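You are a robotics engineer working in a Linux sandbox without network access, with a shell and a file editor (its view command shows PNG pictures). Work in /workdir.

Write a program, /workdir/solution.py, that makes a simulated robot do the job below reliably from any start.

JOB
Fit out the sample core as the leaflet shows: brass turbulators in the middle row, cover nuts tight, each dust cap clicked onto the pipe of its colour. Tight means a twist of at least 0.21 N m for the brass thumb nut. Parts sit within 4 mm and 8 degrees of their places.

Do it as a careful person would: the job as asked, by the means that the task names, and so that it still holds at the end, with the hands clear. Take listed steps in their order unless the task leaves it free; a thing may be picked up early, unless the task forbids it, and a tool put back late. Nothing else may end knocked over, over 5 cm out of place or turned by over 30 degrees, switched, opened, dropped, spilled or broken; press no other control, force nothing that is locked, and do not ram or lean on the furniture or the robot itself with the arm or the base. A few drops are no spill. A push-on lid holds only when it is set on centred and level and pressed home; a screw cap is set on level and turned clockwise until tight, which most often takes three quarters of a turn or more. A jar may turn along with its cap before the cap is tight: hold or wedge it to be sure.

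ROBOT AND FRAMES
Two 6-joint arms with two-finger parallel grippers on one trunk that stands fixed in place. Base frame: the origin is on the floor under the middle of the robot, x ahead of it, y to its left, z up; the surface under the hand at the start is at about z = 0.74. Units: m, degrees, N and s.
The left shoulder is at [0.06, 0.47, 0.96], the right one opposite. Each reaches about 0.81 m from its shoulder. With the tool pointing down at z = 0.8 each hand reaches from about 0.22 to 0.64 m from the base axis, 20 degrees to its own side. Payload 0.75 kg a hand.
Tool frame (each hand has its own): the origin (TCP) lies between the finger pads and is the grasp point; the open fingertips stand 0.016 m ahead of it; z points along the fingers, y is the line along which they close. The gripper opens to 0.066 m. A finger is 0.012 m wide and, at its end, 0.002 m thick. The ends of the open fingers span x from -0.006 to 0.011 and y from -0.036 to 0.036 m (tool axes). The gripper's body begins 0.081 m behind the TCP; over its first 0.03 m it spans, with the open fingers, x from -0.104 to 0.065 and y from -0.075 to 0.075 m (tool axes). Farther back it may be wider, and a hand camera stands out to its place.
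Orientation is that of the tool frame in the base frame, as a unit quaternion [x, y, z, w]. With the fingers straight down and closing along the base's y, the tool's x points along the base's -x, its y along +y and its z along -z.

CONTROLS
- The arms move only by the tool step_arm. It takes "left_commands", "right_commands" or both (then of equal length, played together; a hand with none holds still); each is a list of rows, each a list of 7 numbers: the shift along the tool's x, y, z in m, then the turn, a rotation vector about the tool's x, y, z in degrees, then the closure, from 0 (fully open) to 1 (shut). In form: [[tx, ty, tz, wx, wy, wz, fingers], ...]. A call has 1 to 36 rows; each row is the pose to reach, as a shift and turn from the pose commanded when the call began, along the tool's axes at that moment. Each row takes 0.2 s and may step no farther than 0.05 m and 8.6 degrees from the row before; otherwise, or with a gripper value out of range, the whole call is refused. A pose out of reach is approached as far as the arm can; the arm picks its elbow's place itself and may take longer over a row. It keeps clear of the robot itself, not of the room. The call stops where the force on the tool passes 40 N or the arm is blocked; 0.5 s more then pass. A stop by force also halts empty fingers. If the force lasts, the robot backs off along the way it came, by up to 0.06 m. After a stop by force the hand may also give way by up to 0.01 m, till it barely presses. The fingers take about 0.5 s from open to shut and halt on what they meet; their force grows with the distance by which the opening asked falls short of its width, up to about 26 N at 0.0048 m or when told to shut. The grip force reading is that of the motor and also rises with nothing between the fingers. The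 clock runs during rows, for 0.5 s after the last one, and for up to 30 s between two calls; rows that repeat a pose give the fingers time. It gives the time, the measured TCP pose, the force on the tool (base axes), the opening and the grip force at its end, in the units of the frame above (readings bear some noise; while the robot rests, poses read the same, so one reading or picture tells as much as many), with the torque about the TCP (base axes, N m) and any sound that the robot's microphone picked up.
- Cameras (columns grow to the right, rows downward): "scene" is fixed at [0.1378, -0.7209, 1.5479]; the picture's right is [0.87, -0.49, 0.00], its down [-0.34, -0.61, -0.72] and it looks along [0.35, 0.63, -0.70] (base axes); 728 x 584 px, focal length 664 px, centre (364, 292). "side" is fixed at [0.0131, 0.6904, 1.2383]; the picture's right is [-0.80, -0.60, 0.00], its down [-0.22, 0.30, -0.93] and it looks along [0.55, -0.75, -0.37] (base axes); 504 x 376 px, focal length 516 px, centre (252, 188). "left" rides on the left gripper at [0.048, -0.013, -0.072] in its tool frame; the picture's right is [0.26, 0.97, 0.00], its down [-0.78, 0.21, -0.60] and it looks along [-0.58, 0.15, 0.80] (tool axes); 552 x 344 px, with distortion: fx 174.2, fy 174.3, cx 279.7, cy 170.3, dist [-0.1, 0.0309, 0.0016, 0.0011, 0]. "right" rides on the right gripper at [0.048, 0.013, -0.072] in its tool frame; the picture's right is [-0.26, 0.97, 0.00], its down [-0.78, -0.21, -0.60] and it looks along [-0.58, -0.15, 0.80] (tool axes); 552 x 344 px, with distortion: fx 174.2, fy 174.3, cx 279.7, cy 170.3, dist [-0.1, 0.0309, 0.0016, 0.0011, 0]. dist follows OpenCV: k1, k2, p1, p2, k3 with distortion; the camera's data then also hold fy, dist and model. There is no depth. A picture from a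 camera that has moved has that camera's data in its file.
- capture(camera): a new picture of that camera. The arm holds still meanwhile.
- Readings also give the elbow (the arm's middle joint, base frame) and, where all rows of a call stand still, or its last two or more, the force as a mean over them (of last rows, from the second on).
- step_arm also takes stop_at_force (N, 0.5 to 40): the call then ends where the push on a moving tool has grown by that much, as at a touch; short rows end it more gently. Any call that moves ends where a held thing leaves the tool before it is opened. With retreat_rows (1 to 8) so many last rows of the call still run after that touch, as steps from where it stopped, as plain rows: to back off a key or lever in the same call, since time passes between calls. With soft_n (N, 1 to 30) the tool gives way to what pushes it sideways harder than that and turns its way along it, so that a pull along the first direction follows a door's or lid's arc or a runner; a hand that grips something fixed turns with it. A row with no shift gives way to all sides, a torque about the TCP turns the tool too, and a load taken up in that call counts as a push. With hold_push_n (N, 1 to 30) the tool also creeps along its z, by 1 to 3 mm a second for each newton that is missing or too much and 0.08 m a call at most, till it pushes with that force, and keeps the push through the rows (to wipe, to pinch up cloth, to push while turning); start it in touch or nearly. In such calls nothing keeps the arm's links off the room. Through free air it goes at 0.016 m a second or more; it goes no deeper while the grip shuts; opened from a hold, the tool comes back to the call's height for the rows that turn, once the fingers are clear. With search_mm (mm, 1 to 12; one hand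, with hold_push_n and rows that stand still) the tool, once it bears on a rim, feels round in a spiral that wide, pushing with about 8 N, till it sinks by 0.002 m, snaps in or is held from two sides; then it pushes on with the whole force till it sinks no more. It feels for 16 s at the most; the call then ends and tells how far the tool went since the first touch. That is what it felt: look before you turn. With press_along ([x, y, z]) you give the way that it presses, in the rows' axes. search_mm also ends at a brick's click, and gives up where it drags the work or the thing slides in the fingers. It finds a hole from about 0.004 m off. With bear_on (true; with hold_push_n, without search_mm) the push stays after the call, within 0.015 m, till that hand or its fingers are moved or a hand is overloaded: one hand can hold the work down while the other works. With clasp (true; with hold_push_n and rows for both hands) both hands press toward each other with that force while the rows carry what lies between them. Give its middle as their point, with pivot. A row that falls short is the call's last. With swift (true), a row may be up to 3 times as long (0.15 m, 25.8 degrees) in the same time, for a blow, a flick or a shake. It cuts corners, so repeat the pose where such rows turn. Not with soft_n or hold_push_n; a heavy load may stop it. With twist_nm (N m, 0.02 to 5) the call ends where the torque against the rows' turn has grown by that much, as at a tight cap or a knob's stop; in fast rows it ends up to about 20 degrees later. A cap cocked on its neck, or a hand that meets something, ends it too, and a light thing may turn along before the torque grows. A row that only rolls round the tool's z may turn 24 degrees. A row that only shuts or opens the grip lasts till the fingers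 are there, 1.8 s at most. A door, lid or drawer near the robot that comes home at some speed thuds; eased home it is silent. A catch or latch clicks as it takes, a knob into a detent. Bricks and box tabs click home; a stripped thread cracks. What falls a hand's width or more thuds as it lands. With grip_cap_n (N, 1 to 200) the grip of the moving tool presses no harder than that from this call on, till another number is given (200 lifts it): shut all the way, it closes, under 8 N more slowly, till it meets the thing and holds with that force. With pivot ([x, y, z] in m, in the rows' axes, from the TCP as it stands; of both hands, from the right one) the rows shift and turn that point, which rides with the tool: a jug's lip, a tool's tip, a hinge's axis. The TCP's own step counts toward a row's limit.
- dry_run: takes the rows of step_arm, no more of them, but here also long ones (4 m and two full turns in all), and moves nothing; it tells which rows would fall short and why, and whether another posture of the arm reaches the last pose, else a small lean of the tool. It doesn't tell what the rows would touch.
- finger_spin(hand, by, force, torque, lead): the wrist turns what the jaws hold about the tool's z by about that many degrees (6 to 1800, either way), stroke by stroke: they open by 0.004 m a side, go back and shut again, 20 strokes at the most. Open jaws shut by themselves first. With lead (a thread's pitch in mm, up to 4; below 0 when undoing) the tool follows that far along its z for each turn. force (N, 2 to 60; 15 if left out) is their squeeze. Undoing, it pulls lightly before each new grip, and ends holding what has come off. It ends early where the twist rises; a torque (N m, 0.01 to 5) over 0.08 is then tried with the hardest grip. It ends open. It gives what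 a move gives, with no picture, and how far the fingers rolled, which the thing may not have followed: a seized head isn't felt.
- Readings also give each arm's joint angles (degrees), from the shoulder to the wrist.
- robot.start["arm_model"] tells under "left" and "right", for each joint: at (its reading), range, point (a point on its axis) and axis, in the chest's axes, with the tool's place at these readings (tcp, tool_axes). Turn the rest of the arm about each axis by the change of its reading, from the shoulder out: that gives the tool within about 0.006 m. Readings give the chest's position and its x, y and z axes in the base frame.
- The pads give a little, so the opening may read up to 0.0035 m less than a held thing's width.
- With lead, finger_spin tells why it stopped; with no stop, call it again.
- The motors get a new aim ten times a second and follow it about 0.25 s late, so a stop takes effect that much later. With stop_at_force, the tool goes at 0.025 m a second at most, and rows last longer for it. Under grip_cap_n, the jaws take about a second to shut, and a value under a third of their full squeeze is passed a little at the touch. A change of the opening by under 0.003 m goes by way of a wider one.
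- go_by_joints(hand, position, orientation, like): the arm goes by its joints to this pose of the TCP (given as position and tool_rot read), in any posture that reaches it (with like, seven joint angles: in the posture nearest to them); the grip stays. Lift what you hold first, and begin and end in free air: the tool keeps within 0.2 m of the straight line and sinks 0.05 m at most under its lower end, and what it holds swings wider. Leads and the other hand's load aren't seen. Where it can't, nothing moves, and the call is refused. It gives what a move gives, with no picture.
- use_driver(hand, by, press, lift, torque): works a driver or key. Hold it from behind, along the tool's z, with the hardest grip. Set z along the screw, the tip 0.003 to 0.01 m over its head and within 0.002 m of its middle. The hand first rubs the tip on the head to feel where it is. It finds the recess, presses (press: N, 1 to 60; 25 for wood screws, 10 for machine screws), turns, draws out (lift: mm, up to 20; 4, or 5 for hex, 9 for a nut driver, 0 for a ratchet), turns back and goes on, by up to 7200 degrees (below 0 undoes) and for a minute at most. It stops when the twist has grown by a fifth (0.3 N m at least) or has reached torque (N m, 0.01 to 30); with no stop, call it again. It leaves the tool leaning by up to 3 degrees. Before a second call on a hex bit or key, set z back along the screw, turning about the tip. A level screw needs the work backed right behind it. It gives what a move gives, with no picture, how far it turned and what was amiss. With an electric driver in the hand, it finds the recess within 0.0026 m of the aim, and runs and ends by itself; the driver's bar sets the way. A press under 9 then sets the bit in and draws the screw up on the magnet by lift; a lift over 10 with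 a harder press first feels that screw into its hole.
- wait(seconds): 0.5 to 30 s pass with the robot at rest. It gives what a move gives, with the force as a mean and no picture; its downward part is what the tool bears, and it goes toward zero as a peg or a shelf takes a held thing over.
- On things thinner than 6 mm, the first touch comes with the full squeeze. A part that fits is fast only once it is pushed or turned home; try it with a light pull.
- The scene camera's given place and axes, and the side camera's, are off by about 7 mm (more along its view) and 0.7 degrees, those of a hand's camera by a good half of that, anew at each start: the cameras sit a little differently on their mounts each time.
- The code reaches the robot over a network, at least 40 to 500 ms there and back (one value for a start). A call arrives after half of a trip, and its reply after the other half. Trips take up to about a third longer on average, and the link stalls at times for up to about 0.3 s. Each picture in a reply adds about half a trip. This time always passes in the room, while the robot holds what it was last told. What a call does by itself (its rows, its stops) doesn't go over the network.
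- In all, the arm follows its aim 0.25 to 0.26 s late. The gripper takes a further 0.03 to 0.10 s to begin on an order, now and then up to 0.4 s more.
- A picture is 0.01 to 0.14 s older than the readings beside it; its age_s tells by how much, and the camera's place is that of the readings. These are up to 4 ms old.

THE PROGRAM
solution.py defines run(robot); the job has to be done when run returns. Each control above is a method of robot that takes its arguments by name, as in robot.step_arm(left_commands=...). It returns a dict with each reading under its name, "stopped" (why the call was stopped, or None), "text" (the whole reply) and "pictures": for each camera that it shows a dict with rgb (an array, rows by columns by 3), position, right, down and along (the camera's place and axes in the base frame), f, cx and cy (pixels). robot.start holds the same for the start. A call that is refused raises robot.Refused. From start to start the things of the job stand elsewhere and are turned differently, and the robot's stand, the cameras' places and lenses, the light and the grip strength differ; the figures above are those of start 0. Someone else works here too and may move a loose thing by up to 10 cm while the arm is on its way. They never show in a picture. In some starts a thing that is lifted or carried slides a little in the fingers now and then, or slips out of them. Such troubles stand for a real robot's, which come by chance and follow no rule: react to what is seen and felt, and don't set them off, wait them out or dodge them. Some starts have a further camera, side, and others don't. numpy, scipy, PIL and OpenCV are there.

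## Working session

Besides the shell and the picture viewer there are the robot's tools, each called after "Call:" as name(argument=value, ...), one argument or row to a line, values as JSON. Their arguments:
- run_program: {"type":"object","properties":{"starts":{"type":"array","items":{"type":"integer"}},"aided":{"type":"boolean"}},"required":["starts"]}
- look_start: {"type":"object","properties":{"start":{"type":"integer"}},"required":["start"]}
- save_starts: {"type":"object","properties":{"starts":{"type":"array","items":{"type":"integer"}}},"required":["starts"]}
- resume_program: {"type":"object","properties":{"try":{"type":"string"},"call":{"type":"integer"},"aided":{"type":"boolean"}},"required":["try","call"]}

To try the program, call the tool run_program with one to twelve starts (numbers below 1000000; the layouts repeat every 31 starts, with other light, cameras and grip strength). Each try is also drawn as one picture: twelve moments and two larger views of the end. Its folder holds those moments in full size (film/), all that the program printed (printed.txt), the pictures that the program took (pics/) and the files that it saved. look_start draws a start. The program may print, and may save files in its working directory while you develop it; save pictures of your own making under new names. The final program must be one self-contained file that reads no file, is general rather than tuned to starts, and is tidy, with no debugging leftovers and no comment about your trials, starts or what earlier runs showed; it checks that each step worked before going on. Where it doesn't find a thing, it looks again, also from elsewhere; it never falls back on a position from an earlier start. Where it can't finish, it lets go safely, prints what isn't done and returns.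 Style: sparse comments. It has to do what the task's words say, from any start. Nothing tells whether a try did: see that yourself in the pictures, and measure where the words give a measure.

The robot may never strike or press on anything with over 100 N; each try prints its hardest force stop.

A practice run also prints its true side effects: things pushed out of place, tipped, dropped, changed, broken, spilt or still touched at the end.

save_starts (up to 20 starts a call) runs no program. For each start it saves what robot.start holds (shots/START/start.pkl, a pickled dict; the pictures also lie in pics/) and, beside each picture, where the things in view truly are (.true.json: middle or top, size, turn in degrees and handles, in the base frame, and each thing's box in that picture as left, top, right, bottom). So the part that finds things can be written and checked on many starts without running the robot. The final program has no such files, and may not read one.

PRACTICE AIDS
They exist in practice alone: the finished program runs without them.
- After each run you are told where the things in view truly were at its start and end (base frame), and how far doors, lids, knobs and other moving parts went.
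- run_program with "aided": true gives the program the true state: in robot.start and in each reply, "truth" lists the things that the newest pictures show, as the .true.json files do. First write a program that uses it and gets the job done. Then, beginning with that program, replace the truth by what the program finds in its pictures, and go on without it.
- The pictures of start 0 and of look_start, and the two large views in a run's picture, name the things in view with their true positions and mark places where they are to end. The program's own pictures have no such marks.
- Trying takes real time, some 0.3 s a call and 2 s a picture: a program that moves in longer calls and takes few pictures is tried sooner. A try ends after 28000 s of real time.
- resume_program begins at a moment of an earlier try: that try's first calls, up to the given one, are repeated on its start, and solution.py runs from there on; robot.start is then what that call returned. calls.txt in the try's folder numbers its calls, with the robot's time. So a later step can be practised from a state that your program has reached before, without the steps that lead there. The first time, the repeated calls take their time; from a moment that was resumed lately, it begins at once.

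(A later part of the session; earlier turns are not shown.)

```bash
cd /workdir; cat src/c_parts.py; cat x12.py
```

```text
# ---------------------------------------------------------------- the parts' shapes

TABLE = 0.74
SHEET = TABLE + 0.072
HALF_SHEET = (0.062, 0.100)
BACK_ROW = [np.array([0.032, 0.038 * k, 0]) for k in (-1.5, -0.5, 0.5, 1.5)]
MIDDLE_ROW = [np.array([0.0, 0.038 * k, 0]) for k in (-1, 0, 1)]
FRONT_ROW = [hole * (-1, 1, 1) for hole in BACK_ROW]
TUBES = BACK_ROW + MIDDLE_ROW + FRONT_ROW
TUBE_RADIUS = 10.4 * MM


def core_model(eye):
    e = Edges()
    for n, hole in enumerate(TUBES):
        e.circle(hole, TUBE_RADIUS, LIGHT, -0.6, 20, tag=n)
    e.slab(eye, HALF_SHEET, -3 * MM, 0, WARM, 0.2, tag=-1)
    return e


SLOTS = [np.array([0.046 * i, 0.040 * j, 0]) for i in (-1.5, -0.5, 0.5, 1.5) for j in (-1, 0, 1)]
HALF_RACK = (0.092, 0.070)
HALF_TAB, TAB, BLADE = 14 * MM, 14 * MM, 66 * MM
STUDS = [0.085 * Y, -0.085 * Y]
STUD = 36 * MM
PIPES = [np.array([0, 0.135, 0.003]), np.array([0, -0.135, 0.003])]
PIPE_RADIUS, BAND = 8 * MM, 25 * MM


def rack_model(eye):
    e = Edges()
    for n, slot in enumerate(SLOTS):
        e.circle(slot, 10.5 * MM, LIGHT, -0.4, 16, tag=n)
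    for out, along, d, w in ((X, Y, *HALF_RACK), (-X, Y, *HALF_RACK), (Y, X, *HALF_RACK[::-1]), (-Y, X, *HALF_RACK[::-1])):
        if eye @ out < d:
            e.line(d * out - (w - 4 * MM) * along, d * out + (w - 4 * MM) * along, out, WARM, 0.25, tag=-1)
    return e


def blade_model(eye):
    """A turbulator's blade, half a turn of twist below the tab's foot."""
    e = Edges()
    u = np.linspace(0.22, 0.95, 36)
    turn = 185 * DEG * u * u * (3 - 2 * u)
    for side in (-1, 1):
        out = side * np.column_stack([np.cos(turn), np.sin(turn), 0 * u])
        P = out * np.interp(u, (0.82, 1), (9.1 * MM, 4 * MM))[:, None] + (1.5 * MM - BLADE * u[:, None]) * Z
        tangent, sight = unit(np.gradient(P, axis=0)), unit(P - eye)
        e.add(P, tangent, unit(np.cross(tangent, sight)), ANY, 0.25)
    return e


def tab_model(eye):
    e = Edges()
    across = unit(np.cross(X, TAB * Z - eye))
    for side in (-1, 1):
        top = TAB * Z + side * 0.9 * MM * across
        e.line(top - 13 * MM * X, top + 13 * MM * X, side * across, ANY, 0.25, 1.5 * MM)
        end = side * HALF_TAB * X
        e.line(end + MM * Z, end + (TAB - MM) * Z, unit(np.cross(Z, end - eye)), ANY, 0.25, 1.5 * MM)
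    return e


GASKET, HALF_WINDOW, STAND = 2 * MM, (0.050, 0.0737), 16 * MM
COVER, HALF_COVER = 25 * MM, (0.060, 0.100)
NOZZLE, NOZZLE_RADIUS = 24 * MM, 22 * MM
NUT, KNURL, NUT_RADIUS = 15 * MM, 10.5 * MM, 13.8 * MM
CAP, CAP_RADIUS = 17 * MM, 11.2 * MM


def gasket_model(eye):
    e = Edges()
    e.slab(eye, HALF_SHEET, -GASKET, 0, GREEN, 0.25, 4 * MM)
    e.slab(eye, HALF_WINDOW, -GASKET, 0, GREEN, 0.25, 4 * MM, window=True)
    for stud in STUDS:
        e.circle(stud - GASKET / 2 * Z, 4.2 * MM, GREEN, -0.25, 12, tag=1)
    return e


def cover_model(eye, hue=WARM):
    e = Edges()
    e.slab(eye, HALF_COVER, -COVER, 0, hue, 0.2, 4 * MM)
    for out, along, d, w in ((X, Y, *HALF_COVER), (Y, X, *HALF_COVER[::-1])):
        if abs(eye @ out) > d + 0.02:
            out = out * np.sign(eye @ out)
            e.line(d * out - (w - 2 * MM) * along, d * out + (w - 2 * MM) * along, out, LIGHT, 0.2, 4 * MM, tag=2)
    corners = np.array([(i * HALF_COVER[0], j * HALF_COVER[1], 0) for i in (-1, 1) for j in (-1, 1)])
    sideways = unit(np.cross(Z, corners - eye)) @ eye
    for n, side in ((sideways.argmax(), 1), (sideways.argmin(), -1)) if norm(eye[:2]) > 0.12 else ():
        e.line(corners[n] - 2 * MM * Z, corners[n] - (COVER - 2 * MM) * Z, side * unit(np.cross(Z, corners[n] - eye)),
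               hue, 0.2, 2 * MM, tag=3)
    for stud in STUDS:
        e.circle(stud, 4.9 * MM, LIGHT, -0.5, 14, tag=1)
    if eye[2] > NOZZLE + 0.02:
        e.circle(NOZZLE * Z, 19 * MM, LIGHT, -0.4, 30, tag=4)
    e.circle(0 * Z, NOZZLE_RADIUS, LIGHT, -0.2, 30, eye, tag=5)
    return e


def covered_model(eye):
    """The seated cover, and the pipe at its nearer end."""
    e = cover_model(eye, ANY)
    for pipe in PIPES:
        if eye @ unit(pipe * Y) > 0.09:
            e.circle(pipe - (GASKET + COVER) * Z, PIPE_RADIUS, ANY, 0.25, 40, tag=6)
    return e


def ring(radius, n=18):
    return radius * np.array([heading(a) for a in (np.arange(n) + 0.5) * TURN / n])


def drum_outline(eye, radius, low, high):
    """Points on the outline of a cylinder about z, and their tangents."""
    out = ring(1.0, int(TURN * radius / (2.2 * MM)))
    lines = [np.column_stack([radius * out + z * Z, np.cross(Z, out)])[(out @ eye > radius) != (end * (eye[2] - z) > 0)]
             for z, end in ((low, -1), (high, 1))]
    if norm(eye[:2]) > max(radius, 0.15 * norm(eye)):
        for side in (-1, 1):
            flank = radius * rot(Z * side * np.arccos(radius / norm(eye[:2]))) @ unit(eye * (X + Y))
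            lines += [np.r_[flank + z * Z, Z] for z in np.arange(low + MM, high - 0.5 * MM, 2.1 * MM)]
    return np.hsplit(np.vstack(lines), 2)


class Round:
    """The shape and colour of a nut or a cap; its frame is in its top face."""

    def __init__(self, name, hue, drums, bores):
        self.name, self.hue, self.drums, self.bores = name, hue, drums, bores
        self.radius, self.wall, self.height = drums[0][0], -drums[0][1], -drums[-1][1]
        self.rims = np.vstack([ring(radius) + z * Z for radius, *ends in drums for z in ends])

    def inside(self, P):
        return np.any([(np.hypot(P[..., 0], P[..., 1]) < radius) & (P[..., 2] > low) & (P[..., 2] < high)
                       for radius, low, high in self.drums], 0)

    def model(self, eye):
        e = Edges()
        for radius, low, high in self.drums:
            P, tangent = drum_outline(eye, radius, low, high)
            sight = unit(P - eye)
            out = unit(np.cross(tangent, sight))
            out *= np.sign(np.sum(out * (P - (low + high) / 2 * Z), 1))[:, None]
            clear = ~self.inside(P + 0.5 * MM * out + np.linspace(-0.03, 0.03, 61)[:, None, None] * sight).any(0)
            e.add(P[clear], tangent[clear], out[clear], self.hue, 0.4)
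        for radius, z, end in self.bores:
            if end * (eye[2] - z) > 0.25 * norm(eye):
                e.circle(z * Z, radius, LIGHT, -0.4, 16, tag=1)
        return e

    def colours(self, view, p):
        """Whether a picture shows its colour at a point."""
        own, around = tone(view, p + ring(6.5 * MM)), tone(view, p + ring(26 * MM))
        if own is None or around is None:
            return False
        red, blue, yellow = (own - around)[[RED, BLUE, YELLOW]]
        return self.hue == (RED if red > 0.6 else BLUE if blue > 0.42 else YELLOW if yellow > 0.18 and red > 0.08 else None)


THUMB_NUT = Round("thumb nut", YELLOW, [(NUT_RADIUS, -KNURL, 0), (9.6 * MM, -NUT, -KNURL)],
                  [(4.45 * MM, 0, 1), (4.7 * MM, -NUT, -1)])
RED_CAP, BLUE_CAP = (Round(name, hue, [(CAP_RADIUS, -CAP, 0)], [(8.3 * MM, 0.8 * MM - CAP, -1)])
                     for name, hue in (("red cap", RED), ("blue cap", BLUE)))


class Loose:
    """A nut or a cap on the table, tipped toward a heading by so many quarter turns."""

    def __init__(self, kind, p, yaw=0.0, turns=0):
        self.kind, self.yaw, self.turns = kind, yaw, turns
        self.p = np.r_[p[:2], TABLE + (kind.height - kind.wall / 2, kind.radius, kind.wall / 2)[turns]]
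        self.tip = rot(turns * TURN / 4 * Y)
        self.T = flat(self.p, yaw) @ frame(R=self.tip) @ frame(kind.wall / 2 * Z)

    def block(self):
        kind = self.kind
        if self.turns == 1:
            return block(flat(self.p, self.yaw), (kind.height / 2, kind.radius), kind.radius, MM)
        return block(flat([*self.p[:2], TABLE]), (0, 0), kind.height, kind.radius)

    def fitted(self, view):
        """Where a picture shows it if it lies this way, and the fit."""
        doubt = (np.array([[3 * MM, 3 * MM, 1.4 * MM], [1e-3, 1e-3, 0.35 if self.turns == 1 else 1e-3]]) @ abs(self.tip)).ravel()
        T = search(view, self.kind.model, inv(view.pose) @ self.T, np.diag(0.7 * doubt), 1.6 * MM, 80, 4)
        fit = refine(view, self.kind.model, T, doubt, (3, 2, 1.5))
        T = view.pose @ fit.T
        return Loose(self.kind, put(T, -self.kind.wall / 2 * Z), np.arctan2(-T[0, 1], T[1, 1]), self.turns), fit

    def sight(self, view, lead):
        """How the part lies in a picture, the way that is expected being given a lead; None if it is not there."""
        guesses = ([Loose(self.kind, self.p, self.yaw, turns) for turns in (0, 2)]
                   + [Loose(self.kind, self.p, self.yaw + n * TURN / 8, 1) for n in range(8)])
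        part, fit = max((guess.fitted(view) for guess in guesses),
                        key=lambda seen: 2 * seen[1].count - seen[1].shown.sum() + lead * self.lies_like(seen[0]))
        return part if fit.count >= 28 and fit.share > 0.62 and self.kind.colours(view, part.p) else None

    def lies_like(self, other):
        return self.turns == other.turns and abs(wrap(self.yaw - other.yaw)) < 20 * DEG


PAD, PINCH = np.array([2.5 * MM, 0, 10 * MM]), np.array([2 * MM, 0, 14 * MM])


def finger_points(opening, side, points):
    """Points on a finger, given in mm as (x, outward from the pad, z), in the tool's frame."""
    return (np.array(points) * MM + opening / 2 * Y) * (1, side, 1)


def fingers_model(opening):
    def model(eye):
        e = Edges()
        for side in (-1, 1):
            for ends, out, step in (([(4.1, 0.15, 15.5), (-0.2, 0.05, 15.3)], Z - side * Y, 0.8 * MM),
                                    ([(-2.6, 0.3, 12.6), (-21.9, 5.7, -40.2)], -X - side * Y, 4 * MM),
                                    ([(8.55, 3.55, 12.3), (13.1, 12.9, -9.8)], X + side * Y + Z, 2 * MM)):
                e.line(*finger_points(opening, side, ends), out, LIGHT, -0.5, step)
        return e
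    return model


FINGER_HULLS = [[(-2, 0, 15.5), (6, 0, 15.5), (8, 3, 15), (-2, 3, 15), (15.5, 17.5, -20), (17, 3, -20),
                 (-26, 6, -50), (-27, 8, -58), (17, 3, -50)],
                [(15.5, 18, -22), (16, 4, -22), (18, 26, -33), (18, 5, -31), (22.5, 32, -43), (23, 6, -42),
                 (24, 33, -53), (20, 8, -68), (20, 33, -68), (-25, 8, -68), (-25, 33, -68)]]


def filled(points):
    """The points, and more along every line between two of them."""
    t = np.linspace(0, 1, 6)[:, None, None, None]
    return (points[:, None] * t + points[None] * (1 - t)).reshape(-1, 3)


@functools.cache
def hand_cloud(opening, sign):
    """Points on the hand's surface in the tool's frame, each with the room it is to be given."""
    def rim(z, x0, x1, y0, y1):
        return [(x, y, z) for x in (x0, (x0 + x1) / 2, x1) for y in np.linspace(y0, y1, 2 + int((y1 - y0) / 9))]

    zs = np.r_[15.4:-20:-3.0, -22:-80:-6.0]
    knots = (-80, -53, -43, -20, 12, 15.4)
    sections = zip(zs, *(np.interp(zs, knots, v) for v in ((-25, -26, -23, -15, -3, -2), (22, 24, 23, 17, 8.6, 6),
                                                           (0, 0, 0, 0, 0, 0), (33, 33, 32, 20, 4.5, 3))))
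    finger = [point for section in sections for point in rim(*section)]
    rest = (rim(-81, -24, 24, -75, 75) + rim(-105, -24, 24, -75, 75)
            + rim(-81, -104, -60, -25, 25) + rim(-111, -104, -60, -25, 25)
            + rim(-130, -40, 40, -40, 40) + rim(-165, -40, 40, -40, 40)
            + [(x, y - 14 * sign, z) for depth, reach in ((-70, 58), (-82, 66), (-94, 62))
               for x, y, z in rim(depth, 32, reach, -13, 13)])
    P = np.vstack([finger_points(opening, side, finger) for side in (-1, 1)] + [np.array(rest) * MM])
    return P, np.interp(P[:, 2], (-0.07, 0.012), (11 * MM, 3.5 * MM))


def block(T, half, top, radius=0.0):
    """An obstacle that stands on the table: a box with rounded sides, up to a height above its frame."""
    return [T[0, 3], T[1, 3], yaw_of(T), half[0], half[1], radius, T[2, 3] + top]


def gaps(P, blocks, table=True):
    """How far each point is from the nearest obstacle, or from the table."""
    x, y, yaw, hx, hy, radius, top = np.array(blocks).T
    dx, dy = P[:, :1] - x, P[:, 1:2] - y
    u = np.abs(dx * np.cos(yaw) + dy * np.sin(yaw)) - hx
    v = np.abs(dy * np.cos(yaw) - dx * np.sin(yaw)) - hy
    side = np.hypot(np.maximum(u, 0), np.maximum(v, 0)) + np.minimum(np.maximum(u, v), 0) - radius
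    over = P[:, 2:] - top
    gap = np.hypot(np.maximum(side, 0), np.maximum(over, 0)) + np.minimum(np.maximum(side, over), 0)
    return np.minimum(gap.min(1), P[:, 2] - TABLE) if table else side.min(1)
def TR(rb,name='nut'):
    return [(np.round(np.array(t['centre'])*1e3).astype(int).tolist(),t['yaw'],t['tilt']) for t in (rb.truth or []) if name in t['name']]
_ih=Plate.in_hand
def ih(s):
    held=s.held;h=_ih(s);a=s.arm;_LOG[-1].update(held=h,name=s.name)
    W=inv(s.bench.core)@a.tool@h
    PR('INHAND',s.name,untwist(inv(held)@h)/sigmas(MM,DEG),_FT[-1].count,'%.2f'%_FT[-1].share,'holes',(put(W,s.holes)-STUDS-(STUD-s.hollow)*Z).ravel()*1e3,'op %.1f'%(a.opening*1e3));return h
Plate.in_hand=ih
_FT=[];_refine=refine
def refine(*a,**k):
    f=_refine(*a,**k);_FT.append(f);return f
_pl=Plate.plan
def pl(s):
    g=_pl(s);PR('PLAN',s.name,untwist(s.T)/sigmas(MM,DEG),g[:3,3]*1e3,'lean %.0f az %.0f'%(np.degrees(np.arccos(-g[2,2])),np.degrees(np.arctan2(-g[0,1],g[1,1]))),'draw',s.drawn_in(s.T@g));return g
Plate.plan=pl
_appears=appears
def appears(v,m,T,*a):
    r=_appears(v,m,T,*a);PR('APPEARS',None if r is None else untwist(inv(T)@r)/sigmas(MM,DEG),_FT[-1].count,'%.2f'%_FT[-1].share);_LOG[-1].update(app=(getattr(m,'__name__',''),_FT[-1].T));return r
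_fp=Fitting.pick
def fp(s,arm,p,az,lean):
    PR('PICK',s.kind.name,arm.side,p.p*1e3,'t%d yaw %.0f lean %.0f az %.0f'%(p.turns,p.yaw/DEG,lean/DEG,az/DEG));_fp(s,arm,p,az,lean)
Fitting.pick=fp
_fh=Fitting.hover
def fh(s,g):
    h=s.held;v=_fh(s,g);_LOG[-1].update(held=s.held,name=s.kind.name);PR('HOVER',g[:3,3]*1e3,untwist(inv(h)@s.held)/sigmas(MM,DEG),[(f.count,round(f.share,2)) for f in _FT[-2:]]);return v
Fitting.hover=fh
_pd=Fitting.put_down
def pd(s,p,az,lean):
    PR('PUT',p.p*1e3,'t%d yaw %.0f lean %.0f az %.0f'%(p.turns,wrap(p.yaw)/DEG,lean/DEG,az/DEG));_pd(s,p,az,lean)
Fitting.put_down=pd
_sg=Loose.sight
def sg(s,v,lead):
    r=_sg(s,v,lead);_LOG[-1].setdefault('sights',[]).append((s.kind.name,s.p,s.yaw,s.turns,lead))
    PR('SIGHT',s.kind.name,s.p[:2]*1e3,'d %.2f'%norm(v.pose[:3,3]-s.p),np.array([2*f.count-f.shown.sum() for f in _FT[-10:]]),r and 't%d yaw %.0f %s'%(r.turns,r.yaw/DEG,(r.p-s.p)[:2]*1e3),[t for t in TR(_BENCH[-1].robot,s.kind.name.split()[-1]) if norm(np.array(t[0][:2])-s.p[:2]*1e3)<30]);return r
Loose.sight=sg
_fhd=Bench.free_hand
def fhd(s):
    import sys;PR('TROUBLE',repr(sys.exc_info()[1]));_fhd(s)
Bench.free_hand=fhd
_fa=Fitting.approach
def fa(s,az):
    _fa(s,az);s.note('docked')
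Fitting.approach=fa
def fn(s,w):
    a=s.arm;r=a.reply
    if w=='gripped':return
    if a.robot.truth is not None and (not w.startswith('stroke') or (s.turned or 0)>2000*DEG):a.look()
    if w.startswith('stroke') and s.turned<2000*DEG and 'True' not in w:return
    PR('NOTE',w,(put(a.tool@s.held,-s.kind.height*Z)-s.top)*1e3,'op %.1f'%(a.opening*1e3),'Fo',np.round(a.force),'M',r[a.side+'_moment'],'lag',(a.aim-a.q)[3:]/DEG,[t for t in TR(a.robot,s.kind.name.split()[-1]) if t[0][2]>790 and abs(t[0][1]-s.top[1]*1e3)<40])
Fitting.note=fn
```

```bash
cd /workdir; cat src/d_arm.py
```

```text
# ---------------------------------------------------------------- arms

WRIST = 0.2
STRETCH = 0.593
OPEN = 0.066
LIFTABLE = 1.33
TRUNK = 0.179
FOREARM_ROLL = 125 * DEG
FRESH, FELT, KEPT = range(3)


class Chain:
    """An arm's kinematics."""

    def __init__(self, model, chest):
        self.used = [i for i, axis in enumerate(model["axis"]) if norm(axis) > 0.5]
        self.at = np.radians(model["at"])[self.used]
        self.limits = np.radians(model["range"])[self.used]
        self.axes = unit(np.array(model["axis"])[self.used])
        self.points = np.array(model["point"])[self.used] + chest
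        self.tcp = frame(chest + model["tcp"], squared_up(np.transpose(model["tool_axes"])))
        self.shoulder = self.points[1]

    def forward(self, q):
        T, axes, points = np.eye(4), [], []
        for axis, point, turn in zip(self.axes, self.points, q - self.at):
            axes.append(T[:3, :3] @ axis)
            points.append(put(T, point))
            R = rot(axis * turn)
            T = T @ frame(point - R @ point, R)
        return T @ self.tcp, np.array(axes), np.array(points)

    def misfit(self, T, q):
        now, axes, points = self.forward(q)
        return (np.r_[T[:3, 3] - now[:3, 3], rotvec(T[:3, :3] @ now[:3, :3].T)],
                np.vstack([np.cross(axes, now[:3, 3] - points).T, axes.T]))

    def inverse(self, T, q):
        for _ in range(60):
            miss, J = self.misfit(T, q)
            if np.abs(miss).max() < 1e-6:
                return q
            step = np.linalg.solve(J.T @ J + 1e-7 * np.eye(6), J.T @ miss)
            q = q + step * min(1.0, 0.25 / np.abs(step).max())
        raise Trouble("a pose is out of reach")

    def toward(self, T, q, ease=0.1):
        """The next joint angles on a path; a nearly straight wrist gives up some turn rather than spin."""
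        weight, rolls, start = sigmas(30, 1) ** 2, np.array([0, 0, 0, 1, 0, 1]), q
        for _ in range(30):
            miss, J = self.misfit(T, q)
            hold = rolls * max(0.0, ease - 0.4 * min(abs(q[4]), abs(start[4]))) ** 2 + 1e-7
            step = np.linalg.solve(J.T * weight @ J + np.diag(hold), J.T * weight @ miss + hold * (start - q))
            q = q + step * min(1.0, 0.25 / max(np.abs(step).max(), 1e-9))
            if np.abs(step).max() < 1e-6:
                break
        if norm(miss[:3]) > 2 * MM:
            raise Trouble("a pose is out of reach")
        return q

    def carry(self, q, wrist):
        """Brings the wrist to a point by the three great joints."""
        q = q.copy()
        for _ in range(12):
            now, axes, points = self.forward(q)
            at = put(now, -WRIST * Z)
            if norm(wrist - at) < 1e-5:
                break
            step = np.linalg.solve(np.cross(axes[:3], at - points[:3]).T, wrist - at)
            q[:3] += step * min(1.0, 0.3 / np.abs(step).max())
        return q

    def posture(self, T):
        """The joint angles for a pose, with the elbow up and the forearm rolled least."""
        to, home = (put(P, -WRIST * Z) - self.shoulder for P in (T, self.tcp))
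        if norm(to) > STRETCH + 0.009:
            raise Trouble("a pose is out of reach")
        q = self.at.copy()
        q[0] += wrap(np.arctan2(to[1], to[0]) - np.arctan2(home[1], home[0])) * self.axes[0, 2]
        q = self.carry(q, self.shoulder + to)
        q[3:] = 0, 0.7, 0
        q = wrap(self.inverse(T, q))
        return wrap(q * (1, 1, 1, 1, -1, 1) + np.array([0, 0, 0, np.pi, 0, np.pi])) if abs(q[3]) > FOREARM_ROLL else q


def steps_to(length, step):
    n = int(np.ceil(length / step)) if length > MM else 0
    return [length * (k + 1) / n for k in range(n)]


def between(A, B, t):
    """A pose on the way from A to B; the wrist goes straight, so it stays within reach."""
    R = A[:3, :3] @ rot(t * rotvec(A[:3, :3].T @ B[:3, :3]))
    return frame((1 - t) * put(A, -WRIST * Z) + t * put(B, -WRIST * Z) + WRIST * R[:, 2], R)


def apart(A, B, shift, turn):
    """How many steps of this shift and turn lie between two poses."""
    d = untwist(inv(A) @ B)
    return max(norm(d[:3]) / shift, norm(d[3:]) / turn)


class Arm:
    """One arm, moved in true poses: the joints' offsets, their sag and their friction are made up for."""

    DEAD = np.array([0.012, 0.02, 0.025, 0.05, 0.05, 0.08]) * DEG
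    GIVE = np.array([0.22, 0.19, 0.15, 0.7, 0.7, 4.0]) * DEG

    def __init__(self, robot, side):
        self.robot, self.side = robot, side
        self.sign = 1 if side == "left" else -1
        self.chain = Chain(robot.start["arm_model"][side], np.round(robot.start["chest position"], 2))
        self.offset, self.way, self.extra = np.zeros((3, 6))
        self.closure = self.weight = self.width = 0.0
        self.heard, self.source = "", None
        cloud = hand_cloud(OPEN, self.sign)[0]
        self.hull, self.load, self.stopped = cloud[ConvexHull(cloud).vertices], np.zeros((0, 3)), None
        self.note(robot.wait(seconds=1.0))
        view = View(robot.capture(camera=side)["pictures"][side])
        self.mount = self.mount_read = inv(self.chain.forward(self.q)[0]) @ view.read
        self.swing_to(self.q)

    def note(self, reply):
        self.reply = reply
        read = frame(reply[self.side + "_position"], Rotation.from_quat(reply[self.side + "_tool_rot"]).as_matrix())
        self.q = self.chain.inverse(read, np.radians(reply[self.side + "_joint angles"])[self.chain.used])
        self.opening = reply[self.side + "_opening"]
        self.force = np.array(reply[self.side + "_force"])
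        self.listen(reply)

    def listen(self, reply):
        self.heard += "".join(line for line in reply["text"].splitlines() if line.startswith("heard"))

    @property
    def tool(self):
        return self.chain.forward(self.q + self.offset)[0]

    def bearing(self, p):
        d = p - self.chain.shoulder
        return np.arctan2(d[1], d[0])

    def stretch(self, T):
        return norm(put(T, -WRIST * Z) - self.chain.shoulder)

    def links(self, T):
        """The elbow and the wrist in a pose, from the shoulder."""
        wrist = put(T, -WRIST * Z) - self.chain.shoulder
        up = np.arcsin(wrist[2] / norm(wrist)) + np.arccos(min(norm(wrist) / 0.606, 1))
        return 0.303 * (np.cos(up) * unit(wrist * (X + Y)) + np.sin(up) * Z), wrist

    def strain(self, T):
        """How awkward a pose is for the arm: stretched, cramped, near the trunk, or with the wrist straight or wound up."""
        elbow, wrist = self.links(T)
        pitch = unit(np.cross(wrist - elbow, T[:3, 2]))
        pitch *= 1 if pitch @ unit(np.cross(Z, wrist)) > np.cos(FOREARM_ROLL) else -1
        bend, roll = np.degrees(np.arccos(np.clip([unit(wrist - elbow) @ T[:3, 2], pitch @ T[:3, 1]], -1, 1)))
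        slope = np.degrees(np.arcsin(elbow[2] / norm(elbow)))
        room = (self.hull @ T[0, :3]).min() + T[0, 3] - TRUNK
        if norm(wrist) > STRETCH or slope < 14 or room < 0 or bend > 116 or roll > 165:
            return np.inf
        excess = ((norm(wrist) - 0.55) / 0.02, (0.28 - norm(wrist)) / 0.04, (24 - bend) / 6, (bend - 85) / 10,
                  (roll - 140) / 12, (20 - slope) / 4, (0.02 - room) / 0.01)
        return float(np.sum(np.maximum(excess, 0) ** 2))

    def burden(self, T, weight=None):
        """The moment on the shoulder in kg m. Not far past LIFTABLE it holds the arm but cannot raise it."""
        reaches = [norm(p[:2]) for p in (*self.links(T), T[:3, 3] - self.chain.shoulder)]
        return np.dot(reaches, (1.14, 1.18, 0.48 + (self.weight if weight is None else weight)))

    def hoisted(self, T, height):
        """A pose raised by the elbow alone."""
        elbow, wrist = self.links(T)
        out = np.sqrt(norm(wrist - elbow) ** 2 - ((wrist - elbow)[2] + height) ** 2) - norm((wrist - elbow)[:2])
        return shifted(T, height * Z + out * unit(wrist * (X + Y)))

    def crowding(self, T, opening, blocks):
        """How close the hand comes to things in a pose."""
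        P, room = hand_cloud(round(opening, 3), self.sign)
        share = (gaps(put(T, P), blocks) / room).min()
        return np.inf if share < 0.3 else 9 * max(1 - share, 0) ** 2

    def effort(self, T, opening, blocks):
        cost = max(self.strain(T), self.strain(shifted(T, 0.06 * Z)))
        return cost + self.crowding(T, opening, blocks) if cost < 25 else np.inf

    def face(self, p, grip, blocks, opening_of, cost_of=lambda azimuth: 0, lift=0.06):
        """The cheapest azimuth for a grip on an upright thing at a point: cost and azimuth."""
        options = []
        for turn in np.arange(-110, 111, 5) * DEG:
            azimuth = self.bearing(p) + turn
            T = flat(p, azimuth) @ grip
            cost = cost_of(azimuth) + (turn / (70 * DEG)) ** 2 + max(self.strain(T), self.strain(shifted(T, lift * Z)))
            options.append((cost, azimuth, T))
        best = (np.inf, None)
        for cost, azimuth, T in sorted(options, key=lambda option: option[0]):
            if cost >= best[0]:
                break
            best = min(best, (cost + self.crowding(T, opening_of(azimuth), blocks), azimuth), key=lambda o: o[0])
        return best

    def look(self):
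        reply = self.robot.capture(camera=self.side)
        self.listen(reply)
        view = View(reply["pictures"][self.side])
        view.q = self.q = self.chain.inverse(view.read @ inv(self.mount_read), self.q)
        view.pose = self.tool @ self.mount
        for side in (-1, 1):
            for hull in FINGER_HULLS:
                view.hide(put(inv(self.mount), filled(finger_points(self.opening, side, hull))))
        return view

    def joints(self, poses, start=None, ease=0.1):
        path = [self.q if start is None else start]
        for T in poses:
            q = self.chain.toward(T, path[-1] + self.offset, ease) - self.offset
            if np.any(np.abs(q - self.chain.limits.mean(1)) > np.ptp(self.chain.limits, axis=1) / 2 - 2 * DEG):
                raise Trouble("a joint would pass its limit")
            path.append(q)
        return path[1:]

    def swing_to(self, aim):
        """Goes by the joints; this also makes the motors' aim known again."""
        T, like = self.chain.forward(aim)[0], np.zeros(7)
        like[self.chain.used] = np.degrees(aim)
        self.note(self.robot.go_by_joints(hand=self.side, position=T[:3, 3].tolist(), like=like.tolist(),
                                          orientation=Rotation.from_matrix(T[:3, :3]).as_quat().tolist()))
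        self.aim = aim

    def send(self, aims, closure=None, **options):
        """Plays the motors' aims, with more rows wherever a step is too long."""
        self.closure = self.closure if closure is None else float(np.clip(closure, 0, 1))
        steps, last = [], self.aim
        for aim in aims:
            n = 1 + int(apart(self.chain.forward(last)[0], self.chain.forward(aim)[0], 0.044, 7.8 * DEG))
            steps += [last + (aim - last) * (k + 1) / n for k in range(n)]
            last = aim
        for first in range(0, len(steps), 36):
            poses, back = [self.chain.forward(q)[0] for q in steps[first:first + 36]], inv(self.chain.forward(self.aim)[0])
            rows = [(untwist(back @ T) / sigmas(1, DEG)).tolist() + [self.closure] for T in poses]
            self.note(self.robot.step_arm(**{self.side + "_commands": rows}, **options))
            self.stopped = self.reply["stopped"]
            if self.stopped:
                self.swing_to(self.q + self.lag(self.q)[0])
                break
            self.aim = self.chain.inverse(poses[-1], self.q)
        if len(self.load) and ("left the tool" in (self.stopped or "") or not self.spans(self.width)):
            raise Slipped("a part slipped from the %s hand" % self.side)

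    def spans(self, width):
        """Whether the shut fingers have something of about this width between them."""
        return self.opening > 0.25 * MM and abs(self.opening - width) < 6 * MM

    def lag(self, q):
        """How far each motor trails its aim by the weight it bears, and by friction against the way it turns."""
        T = self.chain.forward(q)[0]
        out, load = norm(self.links(T)[1][:2]), self.weight * norm((T[:3, 3] - self.chain.shoulder)[:2])
        return (np.array([0, 0.26 - 3.69 * out - 2.4 * load, -0.35 - 1.2 * load, 0, -0.3 - load, 0]) * DEG,
                np.array([0.13, 0.22 + 1.65 * out + 0.6 * load, 0.25, 0.08, 0.08, 0.08]) * DEG)

    def give(self, q, force):
        """How far past its place each soft joint is to be aimed for the pads to press down with a force."""
        T, axes, points = self.chain.forward(q + self.offset)
        return -force * self.GIVE * np.cross(axes, put(T, PAD) - points)[:, 2]

    def follow(self, path, closure=None, hold=2, lag=FRESH, press=0.0, **options):
        """Goes through the joint angles; each motor is aimed ahead by its lag: as reckoned, as felt now, or as before."""
        if lag != KEPT:
            sag, band = self.lag(self.q)
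            self.extra = (self.aim - self.q - sag - self.way * band) * (lag == FELT)
        at, aim, aims = self.q, self.aim, []
        for last, goal in zip([self.q] + path, path):
            brisk = max(0.7, 14 * (1.47 - self.burden(self.chain.forward(last)[0]))) * DEG
            n = 1 + int(max(last[1] - goal[1], 0) / brisk)
            for q in np.linspace(last, goal, n + 1)[1:]:
                moves = np.abs(q - at) > self.DEAD
                self.way = np.where(moves, np.sign(q - at), self.way)
                sag, band = self.lag(q)
                aim = np.where(moves, q + sag + self.extra + self.way * band + self.give(q, press), aim)
                at = np.where(moves, q, at)
                aims.append(aim)
        self.send(aims + [aim] * hold, closure, **options)

    def go(self, *goals, pace=0.035, **options):
        """Goes straight by way of the goals."""
        poses, last = [], self.tool
        for goal in goals:
            n = 1 + int(apart(last, goal, pace, min(7.5 * DEG, pace / 0.2)))
            poses += [between(last, goal, (k + 1) / n) for k in range(n)]
            last = goal
        self.follow(self.joints(poses), **options)

    def creep(self, shift, pace=0.006, hold=1, **options):
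        """Shifts the tool a little, with the motors' lag taken as it is now."""
        self.go(shifted(self.tool, shift), pace=pace, hold=hold, lag=FELT, **options)

    def push(self, force):
        """Presses down where the tool is."""
        (sag, band), give = self.lag(self.q), self.give(self.q, force)
        self.way = np.clip(give / band, -1, 1)
        aim = self.q + sag + self.way * band + give
        self.send([(self.aim + aim) / 2, aim, aim])

    def settle(self, point, target, heights, within=0.5 * MM, tries=3):
        """Lowers a point of the tool onto the vertical through a target, step by step."""
        for height in heights:
            self.creep((target + height * Z - put(self.tool, point)) * (0.75, 0.75, 0.85))
        for _ in range(tries):
            miss = target + heights[-1] * Z - put(self.tool, point)
            if norm(miss[:2]) < within and miss[2] > -1.5 * MM:
                break
            self.creep(0.75 * np.r_[miss[:2], min(miss[2], -0.4 * MM)])
        return put(self.tool, point) - target

    def dock(self, goal, points, heights, within=0.5 * MM, tries=4):
        """Lowers the tool toward a pose, step by step, until these points of it lie over their places."""
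        for n, height in enumerate(list(heights) + [heights[-1]] * tries):
            miss = put(goal, points) + height * Z - put(self.tool, points)
            rise = miss[:, 2].mean()
            if n >= len(heights) and np.linalg.norm(miss[:, :2], axis=1).max() < within and rise > -1.5 * MM:
                break
            step = between(self.tool, shifted(goal, (height - max(rise + 0.4 * MM, 0)) * Z), 0.8)
            if self.weight and self.burden(step) > LIFTABLE:
                step = shifted(step, min(0.0, 0.55 * (self.joints([step])[0] - self.q)[1]) * Z)
            self.go(step, pace=0.006, hold=1, lag=FELT)
        return put(self.tool, points) - put(goal, points)

    def lowest(self, T):
        return put(T, np.vstack([self.hull, self.load]))[:, 2].min()

    def travel(self, goal, floor, opening=None):
        """Rises, crosses by the joints with the hand and its load above a floor, and sinks to the goal."""
        closure = None if opening is None else 1 - opening / OPEN
        here, last = self.tool, self.chain.posture(goal) - self.offset
        rise = self.joints([shifted(here, h * Z) for h in steps_to(floor - self.lowest(here), 0.03)], None, 0.25)
        sink = self.joints([shifted(goal, h * Z) for h in steps_to(floor - self.lowest(goal), 0.025)], last, 0.25)
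        start, (end, *sink) = (rise or [self.q])[-1], sink[::-1] + [last]
        n = 1 + int(max(np.abs((end - start) / np.radians([5, 6, 8, 12, 8, 12]))))
        cross = []
        for q in np.linspace(start, end, n + 1)[1:] + self.offset:
            T = self.chain.forward(q)[0]
            cross.append(self.chain.carry(q, put(T, -WRIST * Z) + max(0.0, floor - self.lowest(T)) * Z) - self.offset)
        if rise and closure is not None:
            self.follow(rise, hold=0)
            rise = []
        self.follow(rise + cross + sink, closure)
        if self.stopped:
            raise Trouble("the %s arm was stopped on its way" % self.side)

    def grip(self, opening, rows=2, **options):
        self.send([self.aim] * rows, 1 - opening / OPEN, **options)

    def take(self, T, points, width):
        """Shuts the fingers on a part at T, and gives its pose in the tool's frame."""
        self.grip(0, rows=5)
        if not self.spans(width):
            raise Slipped("the %s hand missed a part" % self.side)
        held = inv(self.tool) @ T
        self.load, self.width, self.source = put(held, points), width, self.tool
        return held

    def let_go(self, opening, rise=0.0):
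        self.load, self.weight = self.load[:0], 0.0
        self.grip(opening, rows=3)
        if rise:
            self.go(shifted(self.tool, rise * Z), pace=0.012)


class Survey:
    """Finds the core's place, the joints' offsets and the cameras' mounts from sightings of core and fingers."""

    def __init__(self, arms):
        self.arms = arms
        self.core = None
        self.sightings = []
        self.mounts = {arm: np.zeros(6) for arm in arms}

    def add(self, arm, q, fit):
        """A sighting of the core, or of the fingers where q is None."""
        weight = np.linalg.inv(0.3 * fit.cov + np.diag(sigmas(0.25 * MM, 0.1 * DEG) ** 2))
        self.sightings.append((arm, q, fit.T, weight))
        for _ in range(3 if len(self.sightings) < 30 else 1):
            self.improve()

    def improve(self):
        sigma = np.r_[1, 1, 0.1 * MM, 1, np.tile(np.r_[np.array([1.5, 1, 1, 3, 3, 4]) * DEG,
                                                         2.5 * MM, 2.5 * MM, 4.5 * MM, [0.4 * DEG] * 3], 2)]
        state = np.concatenate([[0, 0, 0 if self.core is None else self.core[2, 3] - SHEET, 0]]
                               + [np.r_[arm.offset, self.mounts[arm]] for arm in self.arms])
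        H, g = np.diag(sigma ** -2.0), -state / sigma ** 2
        for arm, q, seen, weight in self.sightings:
            J, at = np.zeros((6, len(state))), 4 + 12 * self.arms.index(arm)
            T = inv(arm.mount)
            if q is not None:
                tool, axes, points = arm.chain.forward(q + arm.offset)
                T = T @ inv(tool) @ self.core
                back = self.core[:3, :3].T
                J[:3, :3], J[5, 3] = back, 1
                J[:, at:at + 6] = -np.vstack([back @ np.cross(axes, self.core[:3, 3] - points).T, back @ axes.T])
            back = T[:3, :3].T
            J[:3, at + 6:at + 9] = J[3:, at + 9:at + 12] = -back
            J[:3, at + 9:at + 12] = -back @ np.cross(np.eye(3), T[:3, 3]).T
            miss = untwist(inv(seen) @ T)
            trust = 1 / (1 + miss @ weight @ miss / 50) if len(self.sightings) > 14 else 1
            H += trust * J.T @ weight @ J
            g -= trust * J.T @ weight @ miss
        step = np.linalg.solve(H, g)
        if self.core is not None:
            self.core = flat(self.core[:3, 3] + step[:3], yaw_of(self.core) + step[3])
        for arm, d in zip(self.arms, step[4:].reshape(-1, 12)):
            arm.offset = arm.offset + d[:6]
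            self.mounts[arm] = self.mounts[arm] + d[6:]
            arm.mount = arm.mount_read @ twist(self.mounts[arm])
```

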